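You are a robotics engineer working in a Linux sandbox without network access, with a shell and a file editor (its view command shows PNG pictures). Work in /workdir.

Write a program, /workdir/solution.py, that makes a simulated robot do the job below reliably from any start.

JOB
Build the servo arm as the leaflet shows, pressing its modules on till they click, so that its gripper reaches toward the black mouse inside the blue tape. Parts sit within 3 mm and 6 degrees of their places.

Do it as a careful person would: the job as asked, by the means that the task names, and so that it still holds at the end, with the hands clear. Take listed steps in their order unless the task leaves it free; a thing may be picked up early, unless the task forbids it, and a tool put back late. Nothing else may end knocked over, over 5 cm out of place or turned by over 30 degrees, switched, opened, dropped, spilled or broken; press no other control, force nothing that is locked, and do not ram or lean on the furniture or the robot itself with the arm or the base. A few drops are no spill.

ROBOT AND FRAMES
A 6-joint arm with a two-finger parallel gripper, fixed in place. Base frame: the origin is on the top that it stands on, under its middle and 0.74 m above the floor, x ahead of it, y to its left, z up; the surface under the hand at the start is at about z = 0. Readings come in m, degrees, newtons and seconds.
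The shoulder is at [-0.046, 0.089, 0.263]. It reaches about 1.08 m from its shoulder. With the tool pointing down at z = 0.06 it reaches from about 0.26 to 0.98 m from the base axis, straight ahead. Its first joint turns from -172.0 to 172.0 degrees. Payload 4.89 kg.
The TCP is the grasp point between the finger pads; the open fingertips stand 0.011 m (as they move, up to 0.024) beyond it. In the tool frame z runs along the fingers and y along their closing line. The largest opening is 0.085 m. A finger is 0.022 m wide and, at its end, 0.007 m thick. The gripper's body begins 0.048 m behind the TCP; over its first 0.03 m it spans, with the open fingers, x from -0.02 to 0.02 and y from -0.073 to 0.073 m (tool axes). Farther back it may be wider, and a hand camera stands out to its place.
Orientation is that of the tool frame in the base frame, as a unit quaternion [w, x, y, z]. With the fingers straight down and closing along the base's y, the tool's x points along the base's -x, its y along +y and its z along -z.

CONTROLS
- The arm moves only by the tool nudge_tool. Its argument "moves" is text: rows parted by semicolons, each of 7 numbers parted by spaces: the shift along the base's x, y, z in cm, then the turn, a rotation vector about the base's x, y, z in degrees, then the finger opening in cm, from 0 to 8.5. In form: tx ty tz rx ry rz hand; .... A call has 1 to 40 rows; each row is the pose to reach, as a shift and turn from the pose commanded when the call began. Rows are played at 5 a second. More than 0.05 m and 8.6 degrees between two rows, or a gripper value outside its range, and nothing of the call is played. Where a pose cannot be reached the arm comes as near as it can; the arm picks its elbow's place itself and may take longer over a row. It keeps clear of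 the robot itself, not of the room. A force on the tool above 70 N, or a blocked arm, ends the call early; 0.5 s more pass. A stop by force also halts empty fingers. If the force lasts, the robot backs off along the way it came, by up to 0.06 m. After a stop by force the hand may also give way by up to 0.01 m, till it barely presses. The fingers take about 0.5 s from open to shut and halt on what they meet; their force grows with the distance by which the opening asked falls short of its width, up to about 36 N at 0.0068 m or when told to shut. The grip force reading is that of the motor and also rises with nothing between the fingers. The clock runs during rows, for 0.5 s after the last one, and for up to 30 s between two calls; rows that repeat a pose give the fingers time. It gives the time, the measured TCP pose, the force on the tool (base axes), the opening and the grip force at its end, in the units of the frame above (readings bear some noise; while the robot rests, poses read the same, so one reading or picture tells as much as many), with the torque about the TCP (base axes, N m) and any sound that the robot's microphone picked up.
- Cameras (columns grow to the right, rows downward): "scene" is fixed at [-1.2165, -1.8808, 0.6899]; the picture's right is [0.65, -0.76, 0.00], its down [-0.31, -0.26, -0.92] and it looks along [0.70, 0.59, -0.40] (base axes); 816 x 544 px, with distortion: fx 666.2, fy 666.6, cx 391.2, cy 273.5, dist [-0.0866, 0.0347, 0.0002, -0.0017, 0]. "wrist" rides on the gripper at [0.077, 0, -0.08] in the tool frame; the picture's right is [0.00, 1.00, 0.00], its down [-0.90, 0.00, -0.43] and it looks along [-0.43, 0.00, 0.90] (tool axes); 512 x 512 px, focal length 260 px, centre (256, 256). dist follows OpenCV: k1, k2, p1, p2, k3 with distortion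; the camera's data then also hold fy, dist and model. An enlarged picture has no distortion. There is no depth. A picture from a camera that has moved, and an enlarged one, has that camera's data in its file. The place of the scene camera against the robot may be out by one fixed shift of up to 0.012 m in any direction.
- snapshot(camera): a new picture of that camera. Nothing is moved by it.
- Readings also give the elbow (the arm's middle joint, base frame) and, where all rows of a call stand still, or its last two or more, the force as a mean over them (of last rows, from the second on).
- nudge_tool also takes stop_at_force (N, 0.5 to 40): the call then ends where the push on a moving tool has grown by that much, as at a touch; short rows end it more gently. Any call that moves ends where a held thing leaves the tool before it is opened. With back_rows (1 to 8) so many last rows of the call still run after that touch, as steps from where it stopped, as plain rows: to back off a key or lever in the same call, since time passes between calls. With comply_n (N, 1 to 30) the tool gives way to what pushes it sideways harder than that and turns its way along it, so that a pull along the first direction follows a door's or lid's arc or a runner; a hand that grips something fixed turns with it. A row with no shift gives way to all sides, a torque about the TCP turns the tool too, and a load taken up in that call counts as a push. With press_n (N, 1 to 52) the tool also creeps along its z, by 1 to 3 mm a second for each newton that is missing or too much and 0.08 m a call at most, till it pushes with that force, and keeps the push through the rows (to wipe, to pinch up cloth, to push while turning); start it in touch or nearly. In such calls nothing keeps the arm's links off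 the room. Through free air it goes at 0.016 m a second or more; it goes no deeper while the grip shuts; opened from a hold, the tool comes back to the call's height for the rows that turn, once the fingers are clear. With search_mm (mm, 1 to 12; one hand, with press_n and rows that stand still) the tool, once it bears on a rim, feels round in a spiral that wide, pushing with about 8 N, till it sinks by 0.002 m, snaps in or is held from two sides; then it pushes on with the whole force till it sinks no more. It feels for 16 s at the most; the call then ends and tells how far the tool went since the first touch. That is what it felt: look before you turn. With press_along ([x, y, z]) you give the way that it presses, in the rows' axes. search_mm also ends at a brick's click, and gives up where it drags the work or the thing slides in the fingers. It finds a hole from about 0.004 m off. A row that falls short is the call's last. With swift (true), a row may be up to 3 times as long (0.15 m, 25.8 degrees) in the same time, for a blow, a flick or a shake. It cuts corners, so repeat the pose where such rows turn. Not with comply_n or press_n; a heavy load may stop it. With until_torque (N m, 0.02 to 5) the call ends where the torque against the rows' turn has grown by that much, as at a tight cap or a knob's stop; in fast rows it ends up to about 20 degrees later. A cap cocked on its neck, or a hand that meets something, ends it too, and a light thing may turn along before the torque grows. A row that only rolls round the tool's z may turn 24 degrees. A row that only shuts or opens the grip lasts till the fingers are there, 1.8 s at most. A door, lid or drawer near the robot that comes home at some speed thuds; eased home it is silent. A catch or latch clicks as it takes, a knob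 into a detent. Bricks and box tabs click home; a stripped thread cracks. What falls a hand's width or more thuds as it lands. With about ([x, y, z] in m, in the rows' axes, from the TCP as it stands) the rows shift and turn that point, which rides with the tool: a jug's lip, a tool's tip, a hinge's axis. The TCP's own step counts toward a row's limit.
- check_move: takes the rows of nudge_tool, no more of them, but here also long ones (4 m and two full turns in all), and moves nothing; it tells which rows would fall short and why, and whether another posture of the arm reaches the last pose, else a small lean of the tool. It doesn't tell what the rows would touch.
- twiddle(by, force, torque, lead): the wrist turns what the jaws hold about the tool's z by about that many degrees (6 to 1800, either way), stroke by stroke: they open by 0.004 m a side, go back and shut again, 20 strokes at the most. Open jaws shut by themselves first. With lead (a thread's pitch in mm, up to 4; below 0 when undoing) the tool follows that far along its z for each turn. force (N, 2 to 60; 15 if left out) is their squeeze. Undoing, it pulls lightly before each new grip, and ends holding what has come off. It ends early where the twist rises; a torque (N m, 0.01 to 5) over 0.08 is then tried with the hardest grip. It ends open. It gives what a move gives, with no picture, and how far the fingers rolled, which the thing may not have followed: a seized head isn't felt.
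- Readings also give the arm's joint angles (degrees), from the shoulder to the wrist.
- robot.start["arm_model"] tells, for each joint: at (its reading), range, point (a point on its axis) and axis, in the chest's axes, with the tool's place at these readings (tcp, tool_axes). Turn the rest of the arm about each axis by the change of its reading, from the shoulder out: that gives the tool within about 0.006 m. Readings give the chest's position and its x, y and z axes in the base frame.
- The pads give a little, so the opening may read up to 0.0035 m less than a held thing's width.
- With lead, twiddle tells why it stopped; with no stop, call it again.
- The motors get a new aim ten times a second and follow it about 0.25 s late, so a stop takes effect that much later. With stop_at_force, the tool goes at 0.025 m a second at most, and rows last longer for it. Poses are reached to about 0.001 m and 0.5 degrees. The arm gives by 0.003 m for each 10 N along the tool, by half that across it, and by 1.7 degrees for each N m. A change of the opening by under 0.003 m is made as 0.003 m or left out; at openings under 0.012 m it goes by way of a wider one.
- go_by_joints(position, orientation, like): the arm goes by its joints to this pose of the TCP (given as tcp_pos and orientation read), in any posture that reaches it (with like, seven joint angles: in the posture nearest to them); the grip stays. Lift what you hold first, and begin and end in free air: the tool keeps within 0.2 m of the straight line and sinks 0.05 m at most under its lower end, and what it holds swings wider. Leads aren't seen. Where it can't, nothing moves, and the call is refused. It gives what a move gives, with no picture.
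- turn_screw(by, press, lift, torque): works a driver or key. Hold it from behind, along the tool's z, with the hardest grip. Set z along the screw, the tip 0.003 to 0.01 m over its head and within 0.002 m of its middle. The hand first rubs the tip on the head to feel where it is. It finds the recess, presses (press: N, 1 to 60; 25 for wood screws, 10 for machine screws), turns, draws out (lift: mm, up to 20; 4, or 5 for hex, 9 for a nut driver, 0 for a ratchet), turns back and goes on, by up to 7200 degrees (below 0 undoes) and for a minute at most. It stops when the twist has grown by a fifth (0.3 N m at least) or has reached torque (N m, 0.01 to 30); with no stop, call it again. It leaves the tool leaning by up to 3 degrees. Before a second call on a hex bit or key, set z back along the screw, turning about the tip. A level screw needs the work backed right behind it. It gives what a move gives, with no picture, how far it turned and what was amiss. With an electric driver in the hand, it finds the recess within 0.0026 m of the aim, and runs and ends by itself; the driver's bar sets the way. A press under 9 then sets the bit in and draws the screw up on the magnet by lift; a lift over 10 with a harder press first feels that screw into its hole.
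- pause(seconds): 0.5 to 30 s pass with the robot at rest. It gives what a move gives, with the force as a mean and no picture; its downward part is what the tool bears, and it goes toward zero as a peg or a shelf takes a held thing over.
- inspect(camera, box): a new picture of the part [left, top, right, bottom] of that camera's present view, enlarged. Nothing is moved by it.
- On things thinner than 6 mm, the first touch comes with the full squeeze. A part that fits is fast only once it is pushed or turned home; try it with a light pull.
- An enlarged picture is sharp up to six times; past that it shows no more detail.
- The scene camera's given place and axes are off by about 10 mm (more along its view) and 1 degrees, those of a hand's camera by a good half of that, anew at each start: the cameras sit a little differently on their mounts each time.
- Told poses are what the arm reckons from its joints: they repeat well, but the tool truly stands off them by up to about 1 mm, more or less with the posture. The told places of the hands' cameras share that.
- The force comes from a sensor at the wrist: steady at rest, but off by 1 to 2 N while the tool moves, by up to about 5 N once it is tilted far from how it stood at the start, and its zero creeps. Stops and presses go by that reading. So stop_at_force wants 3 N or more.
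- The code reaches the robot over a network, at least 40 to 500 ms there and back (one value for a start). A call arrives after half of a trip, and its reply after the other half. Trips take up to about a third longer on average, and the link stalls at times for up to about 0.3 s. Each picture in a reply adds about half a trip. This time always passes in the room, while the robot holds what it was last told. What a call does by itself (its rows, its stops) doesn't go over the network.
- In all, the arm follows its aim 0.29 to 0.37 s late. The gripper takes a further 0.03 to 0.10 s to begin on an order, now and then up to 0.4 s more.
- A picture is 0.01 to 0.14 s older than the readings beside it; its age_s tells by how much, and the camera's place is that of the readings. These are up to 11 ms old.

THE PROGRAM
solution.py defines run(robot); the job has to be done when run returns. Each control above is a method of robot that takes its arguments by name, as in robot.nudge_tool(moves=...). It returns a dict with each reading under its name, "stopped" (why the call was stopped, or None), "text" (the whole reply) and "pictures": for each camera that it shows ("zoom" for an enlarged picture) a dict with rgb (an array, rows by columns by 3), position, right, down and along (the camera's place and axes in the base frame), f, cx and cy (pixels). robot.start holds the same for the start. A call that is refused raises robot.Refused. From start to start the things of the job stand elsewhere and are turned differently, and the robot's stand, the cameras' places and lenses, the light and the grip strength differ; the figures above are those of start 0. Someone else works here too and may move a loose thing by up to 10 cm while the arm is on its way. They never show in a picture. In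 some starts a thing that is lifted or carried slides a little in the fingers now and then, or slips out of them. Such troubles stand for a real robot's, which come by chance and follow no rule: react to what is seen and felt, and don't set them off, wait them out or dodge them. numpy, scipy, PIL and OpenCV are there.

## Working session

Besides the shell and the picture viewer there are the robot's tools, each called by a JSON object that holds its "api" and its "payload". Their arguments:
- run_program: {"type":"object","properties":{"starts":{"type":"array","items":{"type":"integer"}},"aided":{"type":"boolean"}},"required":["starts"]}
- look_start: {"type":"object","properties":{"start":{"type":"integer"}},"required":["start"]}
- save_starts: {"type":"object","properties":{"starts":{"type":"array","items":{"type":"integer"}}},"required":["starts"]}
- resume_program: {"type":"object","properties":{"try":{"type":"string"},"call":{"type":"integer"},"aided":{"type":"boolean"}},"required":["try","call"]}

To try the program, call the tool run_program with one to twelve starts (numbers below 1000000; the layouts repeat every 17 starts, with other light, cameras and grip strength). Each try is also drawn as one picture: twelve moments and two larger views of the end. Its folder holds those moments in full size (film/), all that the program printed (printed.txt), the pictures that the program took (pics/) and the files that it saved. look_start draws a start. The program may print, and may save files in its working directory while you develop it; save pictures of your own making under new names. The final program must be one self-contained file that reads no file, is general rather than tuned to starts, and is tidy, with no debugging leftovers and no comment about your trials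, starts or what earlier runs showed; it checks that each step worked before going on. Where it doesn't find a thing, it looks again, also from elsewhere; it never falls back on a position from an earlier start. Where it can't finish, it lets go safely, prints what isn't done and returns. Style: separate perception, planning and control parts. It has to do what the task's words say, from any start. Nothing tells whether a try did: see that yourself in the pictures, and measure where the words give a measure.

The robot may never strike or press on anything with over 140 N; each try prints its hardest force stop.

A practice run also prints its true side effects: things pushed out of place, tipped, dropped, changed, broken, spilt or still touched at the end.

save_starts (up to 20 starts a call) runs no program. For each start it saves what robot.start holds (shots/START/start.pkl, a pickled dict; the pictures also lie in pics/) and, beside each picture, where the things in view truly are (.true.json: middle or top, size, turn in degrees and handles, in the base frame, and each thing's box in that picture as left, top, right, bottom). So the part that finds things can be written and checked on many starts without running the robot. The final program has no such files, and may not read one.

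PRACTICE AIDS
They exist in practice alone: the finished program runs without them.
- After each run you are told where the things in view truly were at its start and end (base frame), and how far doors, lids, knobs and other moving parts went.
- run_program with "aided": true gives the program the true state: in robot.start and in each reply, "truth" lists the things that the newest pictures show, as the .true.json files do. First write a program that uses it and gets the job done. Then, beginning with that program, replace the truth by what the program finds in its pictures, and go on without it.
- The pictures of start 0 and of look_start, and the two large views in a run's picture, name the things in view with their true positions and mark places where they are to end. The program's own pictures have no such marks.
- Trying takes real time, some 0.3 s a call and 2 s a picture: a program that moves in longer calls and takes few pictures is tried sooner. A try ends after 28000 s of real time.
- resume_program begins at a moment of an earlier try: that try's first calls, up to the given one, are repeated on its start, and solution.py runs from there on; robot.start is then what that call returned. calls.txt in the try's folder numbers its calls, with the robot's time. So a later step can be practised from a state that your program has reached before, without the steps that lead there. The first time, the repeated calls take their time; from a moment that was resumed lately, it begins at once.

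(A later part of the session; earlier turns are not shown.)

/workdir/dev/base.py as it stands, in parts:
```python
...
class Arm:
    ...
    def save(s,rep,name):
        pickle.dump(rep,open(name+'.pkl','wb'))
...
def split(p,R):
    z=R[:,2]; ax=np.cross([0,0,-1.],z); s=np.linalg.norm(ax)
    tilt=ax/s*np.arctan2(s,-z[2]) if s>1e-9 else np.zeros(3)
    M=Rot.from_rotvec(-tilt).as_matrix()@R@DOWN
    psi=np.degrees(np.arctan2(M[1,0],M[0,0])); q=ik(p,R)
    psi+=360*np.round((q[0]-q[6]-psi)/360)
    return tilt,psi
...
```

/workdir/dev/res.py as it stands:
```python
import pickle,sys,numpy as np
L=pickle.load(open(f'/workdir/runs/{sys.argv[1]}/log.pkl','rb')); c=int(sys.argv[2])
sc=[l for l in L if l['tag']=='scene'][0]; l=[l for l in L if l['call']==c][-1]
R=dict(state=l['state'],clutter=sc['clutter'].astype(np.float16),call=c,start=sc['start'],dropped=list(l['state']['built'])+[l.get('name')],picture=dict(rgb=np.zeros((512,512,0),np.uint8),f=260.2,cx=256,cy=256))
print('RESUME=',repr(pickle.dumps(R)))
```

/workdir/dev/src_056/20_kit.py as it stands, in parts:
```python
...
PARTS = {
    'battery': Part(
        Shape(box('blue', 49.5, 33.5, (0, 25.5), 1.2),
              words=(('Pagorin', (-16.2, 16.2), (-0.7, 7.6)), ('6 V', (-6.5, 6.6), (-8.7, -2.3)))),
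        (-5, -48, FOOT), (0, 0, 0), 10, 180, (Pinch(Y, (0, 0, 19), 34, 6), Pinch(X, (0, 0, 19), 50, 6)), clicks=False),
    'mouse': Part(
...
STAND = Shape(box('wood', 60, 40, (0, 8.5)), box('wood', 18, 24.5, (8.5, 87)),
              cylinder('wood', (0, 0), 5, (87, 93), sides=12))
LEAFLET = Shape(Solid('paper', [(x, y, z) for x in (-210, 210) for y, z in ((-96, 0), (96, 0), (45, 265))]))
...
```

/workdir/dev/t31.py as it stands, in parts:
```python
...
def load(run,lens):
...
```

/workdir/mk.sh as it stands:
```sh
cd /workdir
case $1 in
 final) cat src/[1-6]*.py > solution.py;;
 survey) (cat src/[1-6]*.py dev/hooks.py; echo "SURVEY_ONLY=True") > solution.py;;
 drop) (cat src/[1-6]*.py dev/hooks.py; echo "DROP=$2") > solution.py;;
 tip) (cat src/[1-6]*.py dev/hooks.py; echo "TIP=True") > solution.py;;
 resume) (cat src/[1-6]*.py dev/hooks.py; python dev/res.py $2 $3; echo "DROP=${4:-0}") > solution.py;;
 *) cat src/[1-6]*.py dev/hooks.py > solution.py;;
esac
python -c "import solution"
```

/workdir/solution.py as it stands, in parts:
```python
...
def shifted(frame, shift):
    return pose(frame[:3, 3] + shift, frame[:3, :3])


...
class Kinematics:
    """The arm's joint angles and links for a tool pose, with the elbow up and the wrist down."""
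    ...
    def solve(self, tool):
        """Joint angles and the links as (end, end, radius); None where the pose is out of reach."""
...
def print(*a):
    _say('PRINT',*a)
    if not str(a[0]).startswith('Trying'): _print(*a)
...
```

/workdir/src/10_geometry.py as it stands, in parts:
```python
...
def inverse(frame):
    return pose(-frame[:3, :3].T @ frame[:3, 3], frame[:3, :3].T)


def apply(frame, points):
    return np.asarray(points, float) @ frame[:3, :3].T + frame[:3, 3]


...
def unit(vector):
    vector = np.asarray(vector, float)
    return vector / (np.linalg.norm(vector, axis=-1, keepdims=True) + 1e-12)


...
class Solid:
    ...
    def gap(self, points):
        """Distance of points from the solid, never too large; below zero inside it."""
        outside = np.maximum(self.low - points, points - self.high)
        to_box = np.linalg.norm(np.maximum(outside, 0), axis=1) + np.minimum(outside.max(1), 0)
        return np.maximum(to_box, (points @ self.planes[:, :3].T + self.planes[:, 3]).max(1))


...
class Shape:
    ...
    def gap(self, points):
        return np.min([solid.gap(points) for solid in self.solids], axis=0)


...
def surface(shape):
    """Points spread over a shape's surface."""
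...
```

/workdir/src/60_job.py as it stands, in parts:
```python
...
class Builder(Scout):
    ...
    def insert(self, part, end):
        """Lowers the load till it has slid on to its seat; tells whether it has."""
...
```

```bash
cd /workdir; grep -n "^def examine" -B48 -A75 src/3*.py | cut -d- -f2- | cut -c1-140 | sed 's/^[0-9]*[-:]//'
```

```text
def read_words(shape, period, place, views):
    """Turns a standing shape so that its words read best: (how well they do, pose)."""
    grid = Grid.about(pose((0, 0, shape.high[2])), shape.high[:2] - 1, 0.4)
    sheet = np.zeros(grid.size[::-1], np.float32)
    for text, xs, ys in shape.words:
        ink = np.zeros((120, 60 * len(text)), np.uint8)
        cv2.putText(ink, text, (10, 80), cv2.FONT_HERSHEY_SIMPLEX, 2, 255, 7)
        left, top, width, height = cv2.boundingRect(ink)
        (x0, y0), (x1, y1) = np.round(grid.cells(np.c_[xs, ys, (0, 0)])).astype(int)
        sheet[y0:y1, x0:x1] = cv2.resize(ink[top:top + height, left:left + width][::-1], (x1 - x0, y1 - y0),
                                         interpolation=cv2.INTER_AREA)
    sheet = blurred(sheet, 2.0)[8:-8, 8:-8]
    options = []
    for turned in (place @ pose(yaw=spin) for spin in np.arange(0, 360, period)):
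        top = replace(grid, frame=turned @ grid.frame)
        flat = [top.gather(view, view.smooth[..., 0])[2:-2, 2:-2] for view in views]
        fits = [cv2.matchTemplate(blurred(image - blurred(image, 12), 1.2), sheet, cv2.TM_CCOEFF_NORMED)
                for image in flat]
        options.append((np.abs(fits).max((1, 2)).mean(), turned))
    return max(options, key=score)


def judge(shape, period, found, views, others):
    """The merit of a sighting, and its pose, turned so that the shape's words read best."""
    spot = foot(shape, found.place)
    alike = match(views, shape, [shifted(found.place, -spot)], spot, 0, others, 1.5)[0][0]
    merit = 0.6 * alike + 0.4 * np.nan_to_num(found.support, nan=0.3).mean()
    facing = [view for view in views if unit(view.frame[:3, 3] - spot) @ found.place[:3, 2] > 0.4]
    if shape.words and facing:
        legible, turned = read_words(shape, period, found.place, facing)
        return merit + legible - 0.6, turned
    return merit, found.place


def polish(shape, period, place, views, others=(), reach=8.0):
    """Fits a shape near a pose, keeping its height and tilt: (merit, pose). With no reach, edges alone lead it."""
    if not views:
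        return 0.0, place
    all_round = period < 90 and abs(place[2, 2]) > 0.999
    turns, sigmas = ((0,), ON_TABLE[:5] + (0.001,)) if all_round else (np.arange(-9, 10, 3), ON_TABLE)
    if reach:
        spot = foot(shape, place)
        attitudes = [pose(yaw=yaw) @ shifted(place, -spot) for yaw in turns]
        place = max(match(views, shape, attitudes, spot, reach, others), key=score)[1]
    return judge(shape, period, fit_pose(shape, place, views, sigmas, (3.5, 2.5, 1.5, 1, 0.8), others), views, others)


src/35_search.py:213:def examine(part, place, views, others):
    """Fits a part near where it is thought to be, also turned end for end: (merit, pose)."""
    merit, fitted = max((polish(part.shape, part.period, place, views, others, reach) for reach in (0, 14)), key=score)
    if part.period > 180 or place[2, 2] < 0.9:
        spot = foot(part.shape, fitted)
        other = polish(part.shape, part.period, pose(spot, yaw=180) @ shifted(fitted, -spot), views, others)
        if other[0] > merit + 0.02:
            return other
    return merit, fitted


def find_board(view, spot):
    """The board's rough pose from one wide view, or None."""
    likeness, place = max(match([view], BOARD, all_yaws(rests(BOARD)[0], step=7.5), spot, 480, cell=5.0), key=score)
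    return fit_board(place, view).place if likeness > 0.6 else None


def fit_board(place, view):
    return fit_pose(BOARD, place, [view], (20, 20, 20, 0.1, 0.1, 5), (18, 14, 10, 7, 5, 3, 2))


def fit_mate(assembly, board, point, views, others, farthest):
    """Fits the board's pose to the pieces on it that lie near a point, given in its frame.

    Their edges are sought up to some distance from where they are expected; a near fit is preferred.
    """
    near = [solid for solid in assembly.solids if solid.gap(np.array([point]))[0] < 55]
    far = [solid for solid in assembly.solids if solid not in near]
    others = others + [(Shape(*far), board)] if far else others
    trials = ((1, (2,)), (3, (4, 3, 2)), (3, (6, 4, 3, 2)))
    fits = [fit_pose(Shape(*near), board, views, (free, free, 0.15, 0.02, 0.02, 0.1), (*reaches, 1.5, 1, 0.8), others)
            for free, reaches in trials if reaches[0] <= farthest]
    return max(fits, key=lambda fit: np.nan_to_num(fit.support).mean() - 0.01 * difference(fit.place, board)[0])


def fit_spin(shape, place, view, others):
    """By how much a shape is turned about its own z axis from a pose; zero if the view does not tell."""
    found = fit_pose(shape, place, [view], (1, 1, 0.3, 0.02, 0.02, 6), (2.5, 2, 1.5, 1, 0.8), others, place[:3, :3])
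    return yaw_of(inverse(place) @ found.place) if found.support[0] > 0.6 else 0.0


def refit_board(assembly, board, views):
    """Finds the board with all that is built on it near its last pose."""
    attitudes = [pose(yaw=yaw_of(board) + yaw) for yaw in np.arange(-30, 31, 3)]
    rough = max(match(views, assembly, attitudes, board[:3, 3], 140, cell=4.0), key=score)[1]
    return fit_pose(assembly, rough, views, (20, 20, 0.1, 0.01, 0.01, 5), (8, 5, 3, 2, 1.5, 1, 0.8))


def fit_hold(shape, hold, view, others, wide=False):
    """Fits a held part: it can slide and turn only in the plane of the pads."""
    sigmas, reaches = ((8, 0.15, 8, 0.1, 12, 0.15), (7, 5, 3, 2, 1.5, 1, 0.8)) if wide else \
        ((0.4, 0.15, 3, 0.1, 4, 0.15), (2, 1.5, 1, 0.8))
    found = fit_pose(shape, view.tool @ hold, [view], sigmas, reaches, others, view.tool[:3, :3])
    return Sighting(inverse(view.tool) @ found.place, np.nan_to_num(found.support))


def slide_in_hand(shape, before, view, others):
    """How a held part has moved in the tool's frame since an earlier sighting; None if the view does not tell."""
    best = fit_hold(shape, before.place, view, others)
    if best.support < 0.85 * before.support:
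        centre = pose(apply(before.place, shape.middle))
        starts = [centre @ small_pose((x, 0, z, 0, tilt, 0)) @ inverse(centre) @ before.place
                  for x, z, tilt in itertools.product((0, -6, 6), (0, 7), (0, -10, 10))]
        fits = [fit_hold(shape, start, view, others, wide=True) for start in starts]
        best = max([best] + fits, key=lambda fit: fit.support[0])
    if best.support < 0.6 * before.support:
        return None
    drawn = [view.pixels(apply(view.tool @ fit.place, shape.corners)) for fit in (before, best)]
    moved = np.linalg.norm(drawn[1] - drawn[0], axis=1).mean() * np.linalg.norm(view.lens.mount[:3, 3]) / view.focal
    return best.place @ inverse(before.place) if moved > 0.45 else np.eye(4)
```

```bash
cd /workdir; awk '/TIPPED turntable/{p=1} /TIP shoulder/{p=0} p' runs/062_start5/log.txt | grep -v "stop_at_force\|press_n" | cut -c1-200 | head -52; echo; awk '/TIPPED gripper/{p=1} /TIP camera/{p=0} p' runs/062_start9/log.txt | grep -v "stop_at_force\|press_n" | cut -c1-200 | head -20; uptime
```

```text
[533 951s] TIPPED turntable [734.  90.  12.] tilt 180 up [ 0.  0. -1.] TRUE [734.  90.  12.] tilt 180
[533 951s] advance turntable
[533 951s]    plan_remedy turntable w 56 lean 38/53 tip 0 room 6.3 from [734.  90.  12.] tilt 180 up [ 0.  0. -1.] to [735.  89.  29.] tilt 90 up [-0.96 -0.29  0.  ] (4.1s)
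[535 962s]       {}  [740.2  50.9  75.4] F [1.6 2.4 2.5] Tz 0.16 w 74.5 ['hardest press of base, trunk or arm so far: 77 N', 'stops so far: 1']
[536 962s]    examine turntable 0.96 [-0.26  0.7  -0.14] [-0.02 -0.   -3.54] (0.4s)
[537 964s]       {}  [736.5  67.   55.6] F [2.4 3.2 1.3] Tz 0.24 w 74.5 ['hardest press of base, trunk or arm so far: 77 N', 'stops so far: 1']
[539 968s]       {}  [734.5  88.1  28. ] F [2.2 3.5 4.7] Tz 0.25 w 55.7 ['hardest press of base, trunk or arm so far: 77 N', 'stops so far: 1']
[541 970s]       {}  [734.2  88.2  53.3] F [1.6 3.5 1.7] Tz 0.14 w 55.7 ['hardest press of base, trunk or arm so far: 77 N', 'stops so far: 1']
[541 970s] put_down
[543 976s]       {} h 26.0 [-0.08 -0.56] F [2.8 1.6 2.8] Tz 0.33 w 55.7 ['hardest press of base, trunk or arm so far: 77 N', 'stops so far: 1']
[546 981s]       {}  [747.7  78.8  32.5] F [2.5 1.9 3.3] Tz 0.33 w 55.7 ['hardest press of base, trunk or arm so far: 77 N', 'stops so far: 1']
[547 983s]       {}  [747.7  78.7  32.4] F [2.5 1.9 3.8] Tz 0.31 w 64.7 ['hardest press of base, trunk or arm so far: 77 N', 'stops so far: 1']
[548 984s]       {}  [782.2  45.5  68.8] F [2.7 2.  2.8] Tz 0.35 w 64.7 ['hardest press of base, trunk or arm so far: 77 N', 'stops so far: 1']
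[549 984s]    examine turntable 0.97 [ 3.18  1.34 -0.42] [ 0.02  0.02 -0.53] (0.4s)
[549 984s] advance turntable
[549 984s]    plan_remedy turntable w 56 lean 34/60 tip 0 room 8.1 from [738.  91.  28.] tilt 90 up [-0.96 -0.29  0.  ] to [735.  89.  12.] tilt 0 up [0. 0. 1.] (0.9s)
[551 991s]       {}  [695.8 107.3  86.2] F [-1.2  2.5 -0.1] Tz -0.11 w 74.8 ['hardest press of base, trunk or arm so far: 77 N', 'stops so far: 1']
[552 991s]    examine turntable 0.92 [-9.6   9.02  0.21] [  0.    -0.   179.96] (0.4s)
[552 991s]    plan_remedy turntable w 56 lean 45/45 tip 0 room 8.7 from [745.  84.  29.] tilt 90 up [-0.96 -0.29  0.  ] to [735.  89.  12.] tilt 0 up [0. 0. 1.] (1.0s)
[554 1000s]       {}  [786.3  47.5  81.2] F [3.2 1.6 3.5] Tz 0.32 w 74.8 ['hardest press of base, trunk or arm so far: 77 N', 'stops so far: 1']
[555 1000s]    examine turntable 0.88 [ 9.22 -8.32 -0.13] [  -0.      0.   -179.86] (0.6s)
[555 1000s]    plan_remedy turntable w 56 lean 34/60 tip 0 room 7.9 from [738.  92.  28.] tilt 90 up [-0.96 -0.29  0.  ] to [735.  89.  12.] tilt 0 up [0. 0. 1.] (1.2s)
[557 1009s]       {}  [696.  108.2  86.3] F [-0.5  1.9 -0.2] Tz -0.09 w 74.8 ['hardest press of base, trunk or arm so far: 77 N', 'stops so far: 1']
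[558 1009s]    examine turntable 0.91 [-9.09  8.44  0.19] [  0.    -0.   179.85] (0.5s)
[558 1009s]    plan_remedy turntable w 56 lean 45/45 tip 0 room 8.8 from [745.  84.  29.] tilt 90 up [-0.96 -0.29  0.  ] to [735.  89.  12.] tilt 0 up [0. 0. 1.] (1.1s)
[560 1018s]       {}  [786.2  47.3  80.8] F [2.4 1.2 2.8] Tz 0.24 w 74.8 ['hardest press of base, trunk or arm so far: 77 N', 'stops so far: 1']
[561 1018s]    examine turntable 0.86 [ 8.97 -8.46 -0.11] [  -0.      0.   -179.89] (0.5s)
[561 1018s]    plan_remedy turntable w 56 lean 34/60 tip 0 room 7.9 from [738.  92.  29.] tilt 90 up [-0.96 -0.29  0.  ] to [735.  89.  12.] tilt 0 up [0. 0. 1.] (1.1s)
[563 1028s]       {}  [695.4 108.2  86.5] F [-1.2  1.7 -0.6] Tz -0.07 w 74.8 ['hardest press of base, trunk or arm so far: 77 N', 'stops so far: 1']
[564 1028s]    examine turntable 0.91 [-8.93  8.46  0.14] [  0.    -0.   179.87] (0.5s)
[564 1028s]    plan_remedy turntable w 56 lean 45/45 tip 0 room 8.8 from [745.  84.  29.] tilt 90 up [-0.96 -0.29  0.  ] to [735.  89.  12.] tilt 0 up [0. 0. 1.] (1.2s)
[566 1037s]       {}  [786.1  46.9  80.9] F [2.9 1.6 2.9] Tz 0.31 w 74.8 ['hardest press of base, trunk or arm so far: 77 N', 'stops so far: 1']
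[567 1037s]    examine turntable 0.86 [ 8.96 -8.52 -0.11] [  -0.      0.   -179.79] (0.4s)
[567 1037s]    plan_remedy turntable w 56 lean 34/60 tip 0 room 8.0 from [738.  91.  29.] tilt 90 up [-0.96 -0.29  0.  ] to [735.  89.  12.] tilt 0 up [0. 0. 1.] (0.8s)
[569 1046s]       {}  [695.3 108.2  85.8] F [-0.6  1.7 -1.1] Tz -0.1 w 74.8 ['hardest press of base, trunk or arm so far: 77 N', 'stops so far: 1']
[570 1046s]    examine turntable 0.92 [-8.99  8.71  0.09] [  0.    -0.   179.81] (0.5s)
[570 1046s]    plan_remedy turntable w 56 lean 45/45 tip 0 room 8.8 from [745.  84.  29.] tilt 90 up [-0.96 -0.29  0.  ] to [735.  89.  12.] tilt 0 up [0. 0. 1.] (1.2s)
[572 1056s]       {}  [786.7  47.   80.4] F [2.8 1.3 3.7] Tz 0.26 w 74.8 ['hardest press of base, trunk or arm so far: 77 N', 'stops so far: 1']
[573 1056s]    examine turntable 0.86 [ 9.09 -8.7  -0.18] [  -0.      0.   -179.93] (0.7s)
[573 1056s] PRINT Trying again: the turntable could not be approached.
[573 1056s] recover
[574 1058s]       {}  [786.7  47.   80.5] F [2.9 1.4 3.9] Tz 0.28 w 74.8 ['hardest press of base, trunk or arm so far: 77 N', 'stops so far: 1']
[575 1059s]       {}  [807.6  28.5 109.5] F [2.8 1.7 2.5] Tz 0.3 w 74.8 ['hardest press of base, trunk or arm so far: 77 N', 'stops so far: 1']
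[575 1059s] search turntable
[577 1063s]       {}  [625.1 151.9 255.7] F [ 0.5  2.  -0.3] Tz -0.07 w 85.1 ['hardest press of base, trunk or arm so far: 77 N', 'stops so far: 1']
[580 1066s]       {}  [730.8  66.7 285.4] F [0.7 1.6 1.7] Tz 0.03 w 85.1 ['hardest press of base, trunk or arm so far: 77 N', 'stops so far: 1']
[583 1069s]       {}  [704.9 253.9 233.6] F [ 0.3 -0.8  0.8] Tz 0.01 w 85.1 ['hardest press of base, trunk or arm so far: 77 N', 'stops so far: 1']
[584 1069s]    far_apart turntable 0.38 [750.  84.  12.] tilt 180 up [ 0.  0. -1.] TRUE [738.  92.  28.] tilt 90 (0.0s)
[586 1074s]       {}  [776.4  87.5 229.6] F [1.9 2.3 1.4] Tz 0.16 w 85.1 ['hardest press of base, trunk or arm so far: 77 N', 'stops so far: 1']
[589 1078s]       {}  [555.8 257.8 156.6] F [-1.   1.4 -0.9] Tz -0.04 w 85.1 ['hardest press of base, trunk or arm so far: 77 N', 'stops so far: 1']
[592 1082s]       {}  [785.1  41.9 240.3] F [1.7 2.7 2.3] Tz 0.18 w 85.1 ['hardest press of base, trunk or arm so far: 77 N', 'stops so far: 1']
[595 1085s]       {}  [776.8  88.1 229.6] F [2.  1.7 2.1] Tz 0.13 w 85.1 ['hardest press of base, trunk or arm so far: 77 N', 'stops so far: 1']

[1193 2291s] TIPPED gripper [ 301. -315.   23.] tilt 100 up [-0.    0.98 -0.18] TRUE [ 301. -315.   23.] tilt 101
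[1193 2291s] advance gripper
[1193 2291s]    plan_remedy gripper w 16 lean 45/55 tip 0 room 6.3 from [ 301. -315.   23.] tilt 100 up [-0.    0.98 -0.18] to [ 301. -315.   59.] tilt 0 up [0. 0. 1.] (0.7s)
[1196 2295s]    examine gripper 0.81 [ 0.09 -0.13  0.21] [-0.01  0.    0.02] (0.4s)
[1201 2303s] put_down
[1204 2303s] PRINT Trying again: there is no way to carry the gripper.
[1204 2303s] recover
[1206 2306s] set_aside
[1211 2316s] search gripper
[1220 2328s]    far_apart gripper 0.70 [ 301. -315.   23.] tilt 100 up [-0.    0.98 -0.18]; 0.29 [ 357. -231.   23.] tilt 100 up [-0.    0.98 -0.18] TRUE [ 301. -314.   23.] tilt 101 (0.0s)
[1232 2344s]    study gripper 0.67 [ 301. -315.   23.] tilt 100 up [-0.    0.98 -0.18] 4 views TRUE [ 301. -314.   23.] tilt 101 (33.9s)
[1232 2344s] advance gripper
[1232 2344s]    plan_remedy gripper w 16 lean 45/55 tip 0 room 6.1 from [ 301. -315.   23.] tilt 100 up [-0.    0.98 -0.18] to [ 301. -315.   59.] tilt 0 up [0. 0. 1.] (0.3s)
[1235 2380s]    examine gripper 0.80 [-0.28 -0.18  0.26] [-0.01  0.   -0.05] (0.4s)
[1240 2388s] put_down
[1247 2400s]    examine gripper 0.93 [-0.03 -0.36 -0.06] [ 0.01  0.01 -0.32] (0.3s)
[1247 2400s] advance gripper
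[1250 2405s]    examine gripper 0.90 [-0.57 -0.78 -0.01] [-0.   -0.01  0.14] (0.3s)
[1261 2420s]    fit_mate [0.85] [-0.09  0.4  -0.  ] [ 0.   -0.   -0.03] (0.4s)
 17:52:23 up 15:17,  0 users,  load average: 0.20, 0.26, 0.50
```

```bash
cd /workdir; grep -l "hardest press" runs/*/log.txt; ls runs/*/log.txt | wc -l; for f in $(grep -l "hardest press" runs/*/log.txt); do echo == $f; grep -m1 -B9 -A3 "hardest press" $f | cut -c1-260; grep -o "hardest press[^']*', 'stops so far: [0-9]*" $f | uniq -c; done 2>&1 | tail -70
```

```text
runs/062_start5/log.txt
46
== runs/062_start5/log.txt
[364 615s]    examine controller 0.91 [-0.18  0.47 -0.07] [-0.01  0.01 -0.22] (0.9s)
[369 624s] put_down
[373 633s]       {'stop_at_force': 4}  [393.1 370.7  39.2] F [ 2.8 -1.3  5.3] Tz -0.17 w 45.9 ['stopped in row 16: touch']
[379 640s]    examine controller 0.85 [ 4.39 -2.35 -0.51] [-0.02  0.01 -0.06] (0.8s)
[379 640s] TIPPED controller [380. 368.  30.] tilt 90 up [ 1. -0.  0.] TRUE [379. 368.  30.] tilt 90
[379 640s] advance controller
[379 640s]    plan_remedy controller w 46 lean 37/35 tip 17 room 9.0 from [380. 368.  30.] tilt 90 up [ 1. -0.  0.] to [371. 371.  12.] tilt 0 up [-0. -0.  1.] (2.0s)
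[382 650s]    examine controller 0.78 [-0.36 -0.06  0.05] [-0.02 -0.    0.51] (0.8s)
[387 660s] put_down
[391 668s]       {'stop_at_force': 4}  [366.9 371.1  48. ] F [ 0.   2.8 -1.6] Tz -0.2 w 45.9 ['the forearm leant on something, up to 78 N', 'hardest press of base, trunk or arm so far: 77 N', 'stops so far: 1', 'stopped in row 14: the arm was blocked (forearm 
[392 669s]       {}  [367.  371.1  48. ] F [-0.3  2.8 -1.5] Tz -0.21 w 55.2 ['hardest press of base, trunk or arm so far: 77 N', 'stops so far: 1']
[393 671s]       {}  [332.3 369.1  96.5] F [ 0.3  3.3 -1.1] Tz -0.24 w 55.2 ['hardest press of base, trunk or arm so far: 77 N', 'stops so far: 1']
[393 671s] search controller
    697 hardest press of base, trunk or arm so far: 77 N', 'stops so far: 1
```

```bash
cd /workdir; grep -m1 "leant" runs/062_start5/log.txt | cut -c150-; python - <<'E'
import pickle, numpy as np
np.set_printoptions(precision=1,suppress=True,linewidth=200)
from solution import *
L=pickle.load(open('runs/062_start5/log.pkl','rb'))
sc=[l for l in L if l['tag']=='scene'][0]; K=Kinematics(sc['start'])
print(K.shoulder, sc['start']['arm_model'])
for l in L:
    if 386<=l['call']<=391 and 'tool' in l:
        t=l['tool']; print(l['call'],l['tag'],t[:3,3],t[:3,2]*100)
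        for dz in (0,-22):
            j,links=K.solve(shifted(t,(0,0,dz))); print(j)
            for a,b,r in links: print('   ',a,b,r)
        st=l['state']
print([(k,p[:3,3]) for k,p in st['fix']],{k:p[:3,3] for k,p in st['loose'].items()})
E
sed -n 388,393p runs/062_start5/calls.txt
```

```text
press of base, trunk or arm so far: 77 N', 'stops so far: 1', 'stopped in row 14: the arm was blocked (forearm on something outside)']
[ 59.9  -0.1 263. ] {'at': [-21.44, -2.53, 0.0, 110.88, 108.37, 90.01, -21.44], 'range': [[-170.0, 170.0], [-95.0, 112.0], [0.0, 0.0], [2.0, 164.0], [-66.0, 273.0], [-170.0, 170.0], [-175.0, 175.0]], 'point': [[0.06, 0.0, 0.0], [0.1104, 0.1284, 0.0], [0.1104, 0.1284, 0.0], [0.0451, 0.0134, 0.4246], [0.3914, -0.1226, 0.3012], [0.4378, -0.0044, 0.3012], [0.5309, -0.041, 0.2013]], 'axis': [[0.0, 0.0, 1.0], [0.3656, 0.9308, 0.0], [0.0, 0.0, 0.0], [0.3656, 0.9308, 0.0], [-0.3656, -0.9308, 0.0], [-0.9308, 0.3656, -0.0004], [0.0003, -0.0004, -1.0]], 'slides': [False, False, False, False, False, False, False], 'tcp': [0.531, -0.0411, 0.0592], 'tool_axes': [[-1.0, 0.0001, -0.0003], [0.0001, 1.0, -0.0004], [0.0003, -0.0004, -1.0]]}
386 grip [384.15 367.83  41.73] [-60.6   -0.51 -79.54]
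[  25.15   37.59  104.34  107.23   75.35 -159.92]
    [  2.95 121.19 263.  ] [237.65 231.4  599.77] 62
    [294.6  110.11 599.77] [237.65 231.4  599.77] 62
    [294.6  110.11 599.77] [513.39 212.84 291.17] 50
    [521.89 194.74 291.17] [456.44 334.13 291.17] 46
    [437.83 325.4  305.4 ] [530.84 369.07 234.26] 44
    [545.99 369.19 254.14] [476.29 368.61 162.67] 44
[  25.15   40.05  104.47  109.82   75.35 -159.92]
    [  2.95 121.19 263.  ] [250.48 237.42 588.36] 62
    [307.44 116.13 588.36] [250.48 237.42 588.36] 62
    [307.44 116.13 588.36] [513.39 212.84 269.17] 50
    [521.89 194.74 269.17] [456.44 334.13 269.17] 46
    [437.83 325.4  283.4 ] [530.84 369.07 212.26] 44
    [545.99 369.19 232.14] [476.29 368.61 140.67] 44
390 bring [366.03 370.46  54.67] [ 57.27   1.66 -81.96]
[  46.02   37.73  137.8   202.09  113.62 -139.16]
    [-36.52  92.95 263.  ] [144.1  280.11 599.14] 62
    [240.52 187.06 599.14] [144.1  280.11 599.14] 62
    [240.52 187.06 599.14] [261.73 209.04 208.35] 50
    [276.12 195.16 208.35] [165.31 302.1  208.35] 46
    [149.78 286.   197.17] [227.41 366.44 253.04] 44
    [213.09 366.03 273.53] [278.96 367.94 179.28] 44
[  46.02   42.11  137.06  205.73  113.62 -139.16]
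    [-36.52  92.95 263.  ] [161.4  298.04 578.3 ] 62
    [257.82 204.99 578.3 ] [161.4  298.04 578.3 ] 62
    [257.82 204.99 578.3 ] [261.73 209.04 186.35] 50
    [276.12 195.16 186.35] [165.31 302.1  186.35] 46
    [149.78 286.   175.17] [227.41 366.44 231.04] 44
    [213.09 366.03 251.53] [278.96 367.94 157.28] 44
[('L', array([621.25, 588.11,  -0.77])), ('L', array([  6.49, 578.02,   4.8 ])), ('S', array([355.49, 214.82,   0.8 ]))] {'base servo': array([861.73, 394.81,   1.01]), 'turntable': array([685.24, 106.47,   0.46]), 'shoulder servo': array([834.68, 160.51,   0.87]), 'upper arm link': array([1022.36,  118.08,    0.61]), 'elbow servo': array([940.51,  67.24,   0.71]), 'forearm': array([733.79, 434.72,   0.76]), 'counterweight': array([982.98, 319.37,   1.01]), 'wrist servo': array([601.24, 108.83,   0.55]), 'gripper': array([262.4 , 219.09,   0.91]), 'camera': array([430.6 , 269.11,   1.06])}
388 659.8 s check_move
389 663.1 s nudge_tool
390 663.2 s inspect
391 667.5 s nudge_tool
392 669.1 s nudge_tool
393 670.8 s nudge_tool
```

View /workdir/runs/062_start5/film.png

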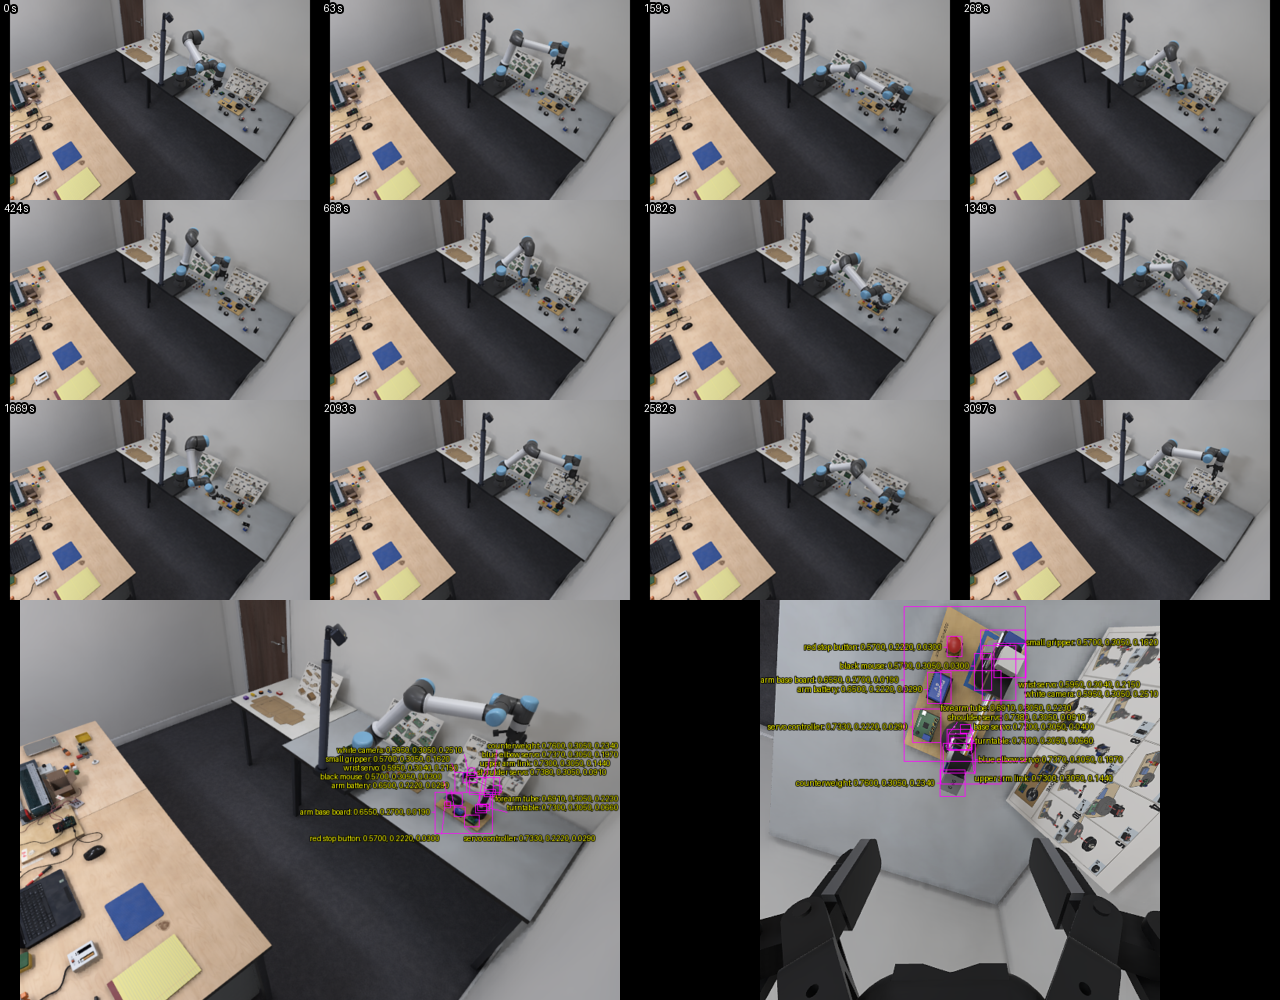

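```bash
cd /workdir; grep "TRUTH moved gripper\|TRUTH moved wooden" runs/062_start5/log.txt | head -3; cat > solution.py <<'E'
import numpy as np
from PIL import Image
def run(robot):
    print(robot.start['text'])
    p = robot.snapshot(camera='scene')['pictures']['scene']
    d = np.array([0.262, 0.215, 0.15]) - p['position']
    u = p['cx'] + p['f'] * (d @ p['right']) / (d @ p['along']); v = p['cy'] + p['f'] * (d @ p['down']) / (d @ p['along'])
    z = robot.inspect(camera='scene', box=[int(u-50), int(v-50), int(u+50), int(v+50)])['pictures']['zoom']
    Image.fromarray(z['rgb']).save('lean.png')
E
```

```text
(no output)
```

{"api": "resume_program", "payload": {"try": "062_start5", "call": 391, "aided": true}}

```text
start 5: the program ran to its end; ended at 668 s after 2 calls; force stops 0; side effects: arm controller is still touched; picture: runs/063_start5/film.png
truly, at the start (base frame, m): black mouse middle [0.56, 0.429, 0.016], turned -2.0 degrees; servo controller middle [0.456, 0.371, 0.012], turned -103.0 degrees; base servo middle [0.861, 0.395, 0.024], turned 48.0 degrees; turntable middle [0.685, 0.107, 0.012], turned 67.0 degrees; shoulder servo middle [0.842, 0.162, 0.024], turned 7.0 degrees; upper arm link middle [1.022, 0.118, 0.039], turned -159.0 degrees; blue elbow servo middle [0.939, 0.06, 0.024], turned -101.0 degrees; forearm tube middle [0.733, 0.435, 0.013], turned -14.0 degrees; counterweight middle [0.983, 0.32, 0.008], turned 32.0 degrees; wrist servo middle [0.6, 0.109, 0.033], turned -68.0 degrees; small gripper middle [0.262, 0.219, 0.06], turned -134.0 degrees; white camera middle [0.43, 0.269, 0.013], turned -66.0 degrees; wooden gripper stand middle [0.355, 0.215, 0.047], turned 0.0 degrees
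truly, at the end (base frame, m): arm battery middle [0.65, 0.222, 0.029], turned 0.0 degrees; black mouse middle [0.57, 0.305, 0.03], turned 0.0 degrees; servo controller middle [0.376, 0.371, 0.039], turned -179.0 degrees; red stop button middle [0.57, 0.222, 0.03], turned 0.0 degrees; base servo middle [0.861, 0.395, 0.024], turned 48.0 degrees; turntable middle [0.685, 0.107, 0.012], turned 67.0 degrees; shoulder servo middle [0.842, 0.162, 0.024], turned 7.0 degrees; upper arm link middle [1.022, 0.118, 0.039], turned -159.0 degrees; blue elbow servo middle [0.939, 0.06, 0.024], turned -101.0 degrees; forearm tube middle [0.733, 0.435, 0.013], turned -14.0 degrees; counterweight middle [0.983, 0.32, 0.008], turned 32.0 degrees; wrist servo middle [0.6, 0.109, 0.033], turned -68.0 degrees; small gripper middle [0.262, 0.219, 0.06], turned -134.0 degrees; white camera middle [0.43, 0.269, 0.013], turned -66.0 degrees; wooden gripper stand middle [0.355, 0.215, 0.047], turned 0.0 degrees; green terminal block middle [0.197, 0.355, 0.011], turned 0.0 degrees
time_s: 667.5
tcp_pos: [0.3671, 0.371, 0.048]
orientation: [-0.016, 0.952, -0.005, 0.304]
ft_force: [0.0, 2.8, -1.6]
ft_torque: [-0.31, -0.1, -0.2]
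width: 0.0459
grip_force: 39.2
joint angles: [45.9, 39.6, 0.0, 137.8, 204.8, 113.4, -139.2]
elbow: [0.2428, 0.1991, 0.5911]
joints allow a turn about the tool's z of: [310.0, -30.0]
the forearm leant on something, up to 78 N
chest position: [-0.0001, -0.0001, 0.263]
chest axes: [[1.0, 0.0, 0.0], [0.0, 1.0, 0.0], [0.0, 0.0, 1.0]]
hardest press of base, trunk or arm so far: 77 N
stops so far: 1
stopped in row 14: the arm was blocked (forearm on something outside); the commanded pose is now the measured one
```

```bash
cd /workdir; ls runs/063_start5; python - <<'E'
from PIL import Image
im=Image.open('/workdir/runs/063_start5/lean.png'); print(im.size)
E
```

```text
calls.txt
film
film.png
lean.png
pics
printed.txt
solution.py
(816, 542)
```

View /workdir/runs/063_start5/lean.png

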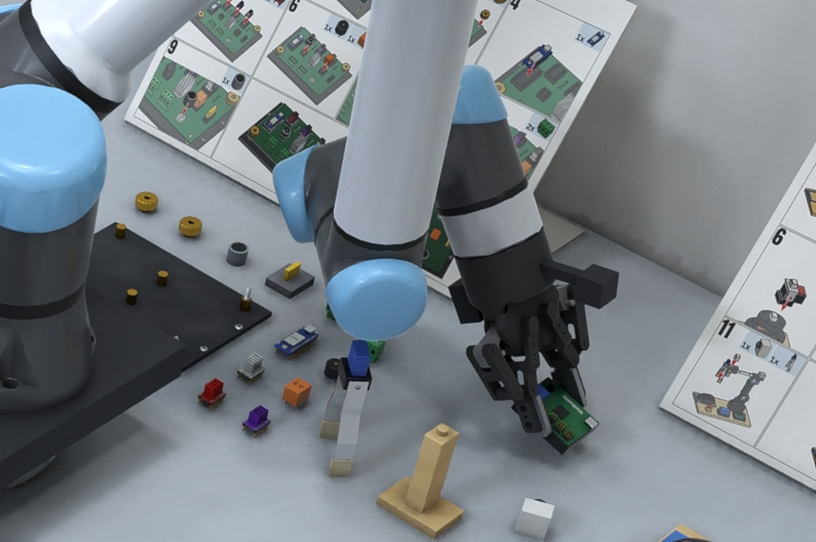

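```bash
cd /workdir; sh mk.sh final; cat > dev/links.py <<'E'
import pickle, numpy as np, glob, sys
sys.path.insert(0,'/workdir')
np.set_printoptions(precision=0,suppress=True,linewidth=200)
from solution import *
rec={k:[] for k in ('fore+40','w1back-57','w1front+40','w2back-57','w1side','elbow+60')}
for f in sorted(glob.glob('/workdir/runs/*/log.pkl')):
    try: L=pickle.load(open(f,'rb'))
    except Exception as e: continue
    sc=[l for l in L if l['tag']=='scene']
    if not sc or 'start' not in sc[0]: continue
    K=Kinematics(sc[0]['start']); K.limits[:,0]-=10; K.limits[:,1]+=10
    for l in L:
        if 'tool' not in l or l['state']['board'] is None or 'fix' not in l['state']: continue
        s=K.solve(l['tool'])
        if s is None: continue
        st=l['state']; ln=s[1]
        fore=unit(ln[2][1]-ln[2][0]); stub=unit(ln[4][1]-ln[4][0]); knuckle=ln[3][1]; centre=ln[4][1]
        pts={'fore+40':ln[2][1]+40*fore,'w1back-57':knuckle-57*stub,'w1front+40':centre+40*stub,'w2back-57':centre-57*l['tool'][:3,2],'w1side':ln[2][1]+57*unit(ln[2][1]-knuckle)}
        if min(p[2] for p in pts.values())>330: continue
        things=[(PARTS[n].shape,p) for n,p in st['loose'].items()]+[(LEAFLET if k=='L' else STAND,p) for k,p in st['fix']]+[(PARTS[n].shape,st['board']@p) for n,p in st['built'].items()]
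        for k,p in pts.items():
            g=min([(sh.gap(apply(inverse(P),p[None]))[0],'thing') for sh,P in things]+[(p[2],'table')])
            rec[k].append((round(g[0]),g[1],f.split('/')[-2][:11],l['call'],l['tag']))
for k,v in rec.items(): print(k,len(v),sorted(v)[:5])
E
time python dev/links.py
```

```text
Traceback (most recent call last):
  File "/workdir/dev/links.py", line 9, in <module>
    sc=[l for l in L if l['tag']=='scene']
                        ~^^^^^^^
KeyError: 'tag'

real	0m1.512s
user	0m1.137s
sys	0m0.184s
```

```bash
cd /workdir; sed -i "s/l\['tag'\]=='scene'/l.get('tag')=='scene'/" dev/links.py; time python dev/links.py
```

```text
fore+40 2834 [(27, 'thing', '062_start5', 1061, 'grip'), (28, 'thing', '018_start1', 305, 'grip'), (29, 'thing', '021_start1', 313, 'grip'), (32, 'thing', '055_start60', 1283, 'grip'), (33, 'thing', '022_start7', 360, 'grip')]
w1back-57 2834 [(36, 'thing', '062_start5', 890, 'grip'), (39, 'thing', '062_start5', 923, 'grip'), (43, 'thing', '062_start9', 597, 'grip'), (48, 'thing', '023_start15', 321, 'grip'), (49, 'thing', '022_start4', 378, 'grip')]
w1front+40 2834 [(44, 'thing', '026_start28', 612, 'check'), (51, 'thing', '062_start5', 285, 'bring'), (57, 'thing', '062_start9', 1138, 'check'), (57, 'thing', '062_start9', 1142, 'grip'), (59, 'thing', '062_start2', 351, 'check')]
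w2back-57 2834 [(54, 'thing', '062_start5', 1635, 'check'), (55, 'thing', '025_start23', 414, 'check'), (61, 'thing', '026_start28', 612, 'check'), (65, 'thing', '062_start2', 351, 'check'), (74, 'thing', '062_start2', 355, 'grip')]
w1side 2834 [(62, 'thing', '062_start5', 1061, 'grip'), (74, 'thing', '062_start5', 1096, 'grip'), (77, 'thing', '062_start5', 1100, 'bring'), (80, 'thing', '018_start1', 305, 'grip'), (80, 'thing', '021_start1', 313, 'grip')]
elbow+60 0 []
real	0m42.747s
user	0m34.008s
sys	0m1.181s
```

```bash
cd /workdir; python - <<'E'
s=open('dev/links.py').read()
s=s.replace("g=min([(sh.gap(apply(inverse(P),p[None]))[0],'thing') for sh,P in things]+[(p[2],'table')])",
"""near=[(np.linalg.norm(q-p,axis=1).min(),q[np.linalg.norm(q-p,axis=1).argmin()],'leaflet' if sh is LEAFLET else 'thing') for sh,P in things if sh is not LEAFLET and np.linalg.norm(apply(P,sh.middle)-p)<sh.radius+110 for q in [apply(P,surface(sh))]]
            g=min(near+[(p[2],p*(1,1,0),'table')],key=score); ax={'fore+40':fore,'w1back-57':-stub,'w1front+40':stub,'w2back-57':-l['tool'][:3,2],'w1side':unit(ln[2][1]-knuckle)}[k]
            g=(g[0],g[2]+' axial %.0f'%((g[1]-p)@ax))""")
s=s.replace("print(k,len(v),sorted(v)[:5])","print(k,len(v),*sorted(v)[:6],sep='\\n   ')")
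open('dev/links.py','w').write(s)
E
time python dev/links.py
```

```text
fore+40
   2834
   (28, 'thing axial 27', '018_start1', 305, 'grip')
   (29, 'thing axial 28', '021_start1', 313, 'grip')
   (29, 'thing axial 28', '062_start5', 1061, 'grip')
   (32, 'thing axial 32', '055_start60', 1283, 'grip')
   (33, 'thing axial 33', '022_start7', 360, 'grip')
   (33, 'thing axial 33', '044_start50', 402, 'grip')
w1back-57
   2834
   (36, 'thing axial 18', '062_start5', 890, 'grip')
   (39, 'thing axial 26', '062_start5', 923, 'grip')
   (43, 'thing axial 16', '062_start9', 597, 'grip')
   (48, 'thing axial -1', '023_start15', 321, 'grip')
   (49, 'thing axial -5', '022_start4', 378, 'grip')
   (50, 'thing axial 20', '062_start9', 651, 'grip')
w1front+40
   2834
   (66, 'thing axial 20', '062_start5', 1411, 'grip')
   (81, 'thing axial 34', '062_start5', 1407, 'check')
   (81, 'thing axial 51', '025_start17', 1243, 'grip')
   (83, 'thing axial 52', '023_start16', 472, 'grip')
   (85, 'thing axial 82', '062_start9', 194, 'grip')
   (86, 'thing axial 53', '025_start19', 765, 'grip')
w2back-57
   2834
   (89, 'thing axial -46', '024_start12', 393, 'bring')
   (97, 'thing axial 56', '062_start9', 1123, 'bring')
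   (99, 'thing axial 28', '026_start23', 808, 'bring')
   (100, 'thing axial -50', '062_start5', 1411, 'grip')
   (105, 'thing axial -84', '062_start9', 802, 'grip')
   (118, 'thing axial -91', '062_start5', 1156, 'grip')
w1side
   2834
   (62, 'thing axial 16', '062_start5', 1061, 'grip')
   (75, 'thing axial -9', '062_start5', 1096, 'grip')
   (77, 'thing axial 31', '062_start5', 1100, 'bring')
   (80, 'thing axial -41', '018_start1', 305, 'grip')
   (80, 'thing axial -41', '021_start1', 313, 'grip')
   (86, 'thing axial -42', '044_start50', 402, 'grip')
elbow+60
   0
real	0m9.104s
user	0m6.632s
sys	0m0.765s
```

```bash
cd /workdir; python - <<'E'
import pickle, numpy as np
np.set_printoptions(precision=0,suppress=True,linewidth=200)
from solution import *
for run,call in (('062_start5',1061),('018_start1',305),('022_start7',360),('055_start6008',1283),('062_start5',390)):
    L=pickle.load(open(f'runs/{run}/log.pkl','rb'))
    sc=[l for l in L if l.get('tag')=='scene'][0]; K=Kinematics(sc['start'])
    l=[l for l in L if l['call']==call and 'tool' in l][0]; st=l['state']
    t=l['tool'] if call!=390 else shifted(l['tool'],(1,0.5,-6.7))
    j,ln=K.solve(t); fore=unit(ln[2][1]-ln[2][0]); side=unit(ln[3][1]-ln[2][1]); o=ln[2][1]
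    A=np.array([fore,side,np.cross(fore,side)])
    print(run,call,j,'end',o,'fore',fore*100)
    things={n:(PARTS[n].shape,p) for n,p in st['loose'].items()}|{n+'*':(PARTS[n].shape,st['board']@p) for n,p in st['built'].items()}|{'stand':(STAND,p) for k,p in st['fix'] if k=='S'}
    for n,(sh,P) in things.items():
        q=apply(P,surface(sh)); d=np.linalg.norm(q-o-40*fore,axis=1)
        if d.min()<60: print('   ',n,q[d.argmin()],'local',A@(q[d.argmin()]-o),[ (np.array(v['centre'])*1000) for k,v in l['truth'].items() if k==n.strip('*')])
E
sed -n '/^\[105[5-9] /p;/^\[106[0-3] /p' runs/062_start5/log.txt | cut -c1-250
```

```text
062_start5 1061 [  32.   62.   94.  204.  115. -159.] end [515. 282. 102.] fore [ 34.  21. -91.]
    mouse* [539. 302.  41.] local [68.  5.  4.] [array([570., 305.,  30.])]
018_start1 305 [ 22.  50.  83. 133.  90.  13.] end [628. 234. 268.] fore [ 68.  28. -68.]
    elbow servo* [674. 246. 220.] local [67. -7. -3.] [array([688., 255., 197.])]
022_start7 360 [ -32.   53.   76.  129.   90. -152.] end [ 607. -342.  270.] fore [ 66. -41. -63.]
    elbow servo* [ 650. -374.  221.] local [73. -4. -4.] [array([ 667., -377.,  197.])]
055_start6008 1283 [ -32.   53.   76.  129.   90. -152.] end [ 608. -343.  269.] fore [ 66. -41. -63.]
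    elbow servo* [ 651. -373.  220.] local [72. -3. -5.] [array([ 667., -377.,  197.])]
062_start5 390 [  46.   39.  137.  203.  114. -139.] end [263. 210. 202.] fore [   4.    4. -100.]
    gripper [266. 212. 120.] local [82. -1. -0.] [array([262., 219.,  60.])]
[1056 1916s]       {}  [647.3 429.5  65.3] F [-1.5  4.1 -1.4] Tz -0.43 w 45.9 ['hardest press of base, trunk or arm so far: 77 N', 'stops so far: 1']
[1057 1916s]    examine forearm 0.90 [-0.65  0.12 -0.08] [-0.    0.02  0.06] (0.4s)
[1058 1918s]       {}  [666.2 429.4  50.4] F [-1.8  3.7 -0.7] Tz -0.38 w 45.9 ['hardest press of base, trunk or arm so far: 77 N', 'stops so far: 1']
[1059 1920s]       {'stop_at_force': 7}  [694.1 429.3  29.1] F [-1.3  3.5 -1.1] Tz -0.37 w 45.9 ['hardest press of base, trunk or arm so far: 77 N', 'stops so far: 1']
[1060 1922s]       {}  [694.  429.4  29.2] F [-1.   3.7 -0.9] Tz -0.37 w 28.0 ['hardest press of base, trunk or arm so far: 77 N', 'stops so far: 1']
[1062 1924s]       {}  [693.9 429.1  54.5] F [-0.8  3.9 -1.8] Tz -0.43 w 28.0 ['hardest press of base, trunk or arm so far: 77 N', 'stops so far: 1']
[1062 1924s] put_down
```

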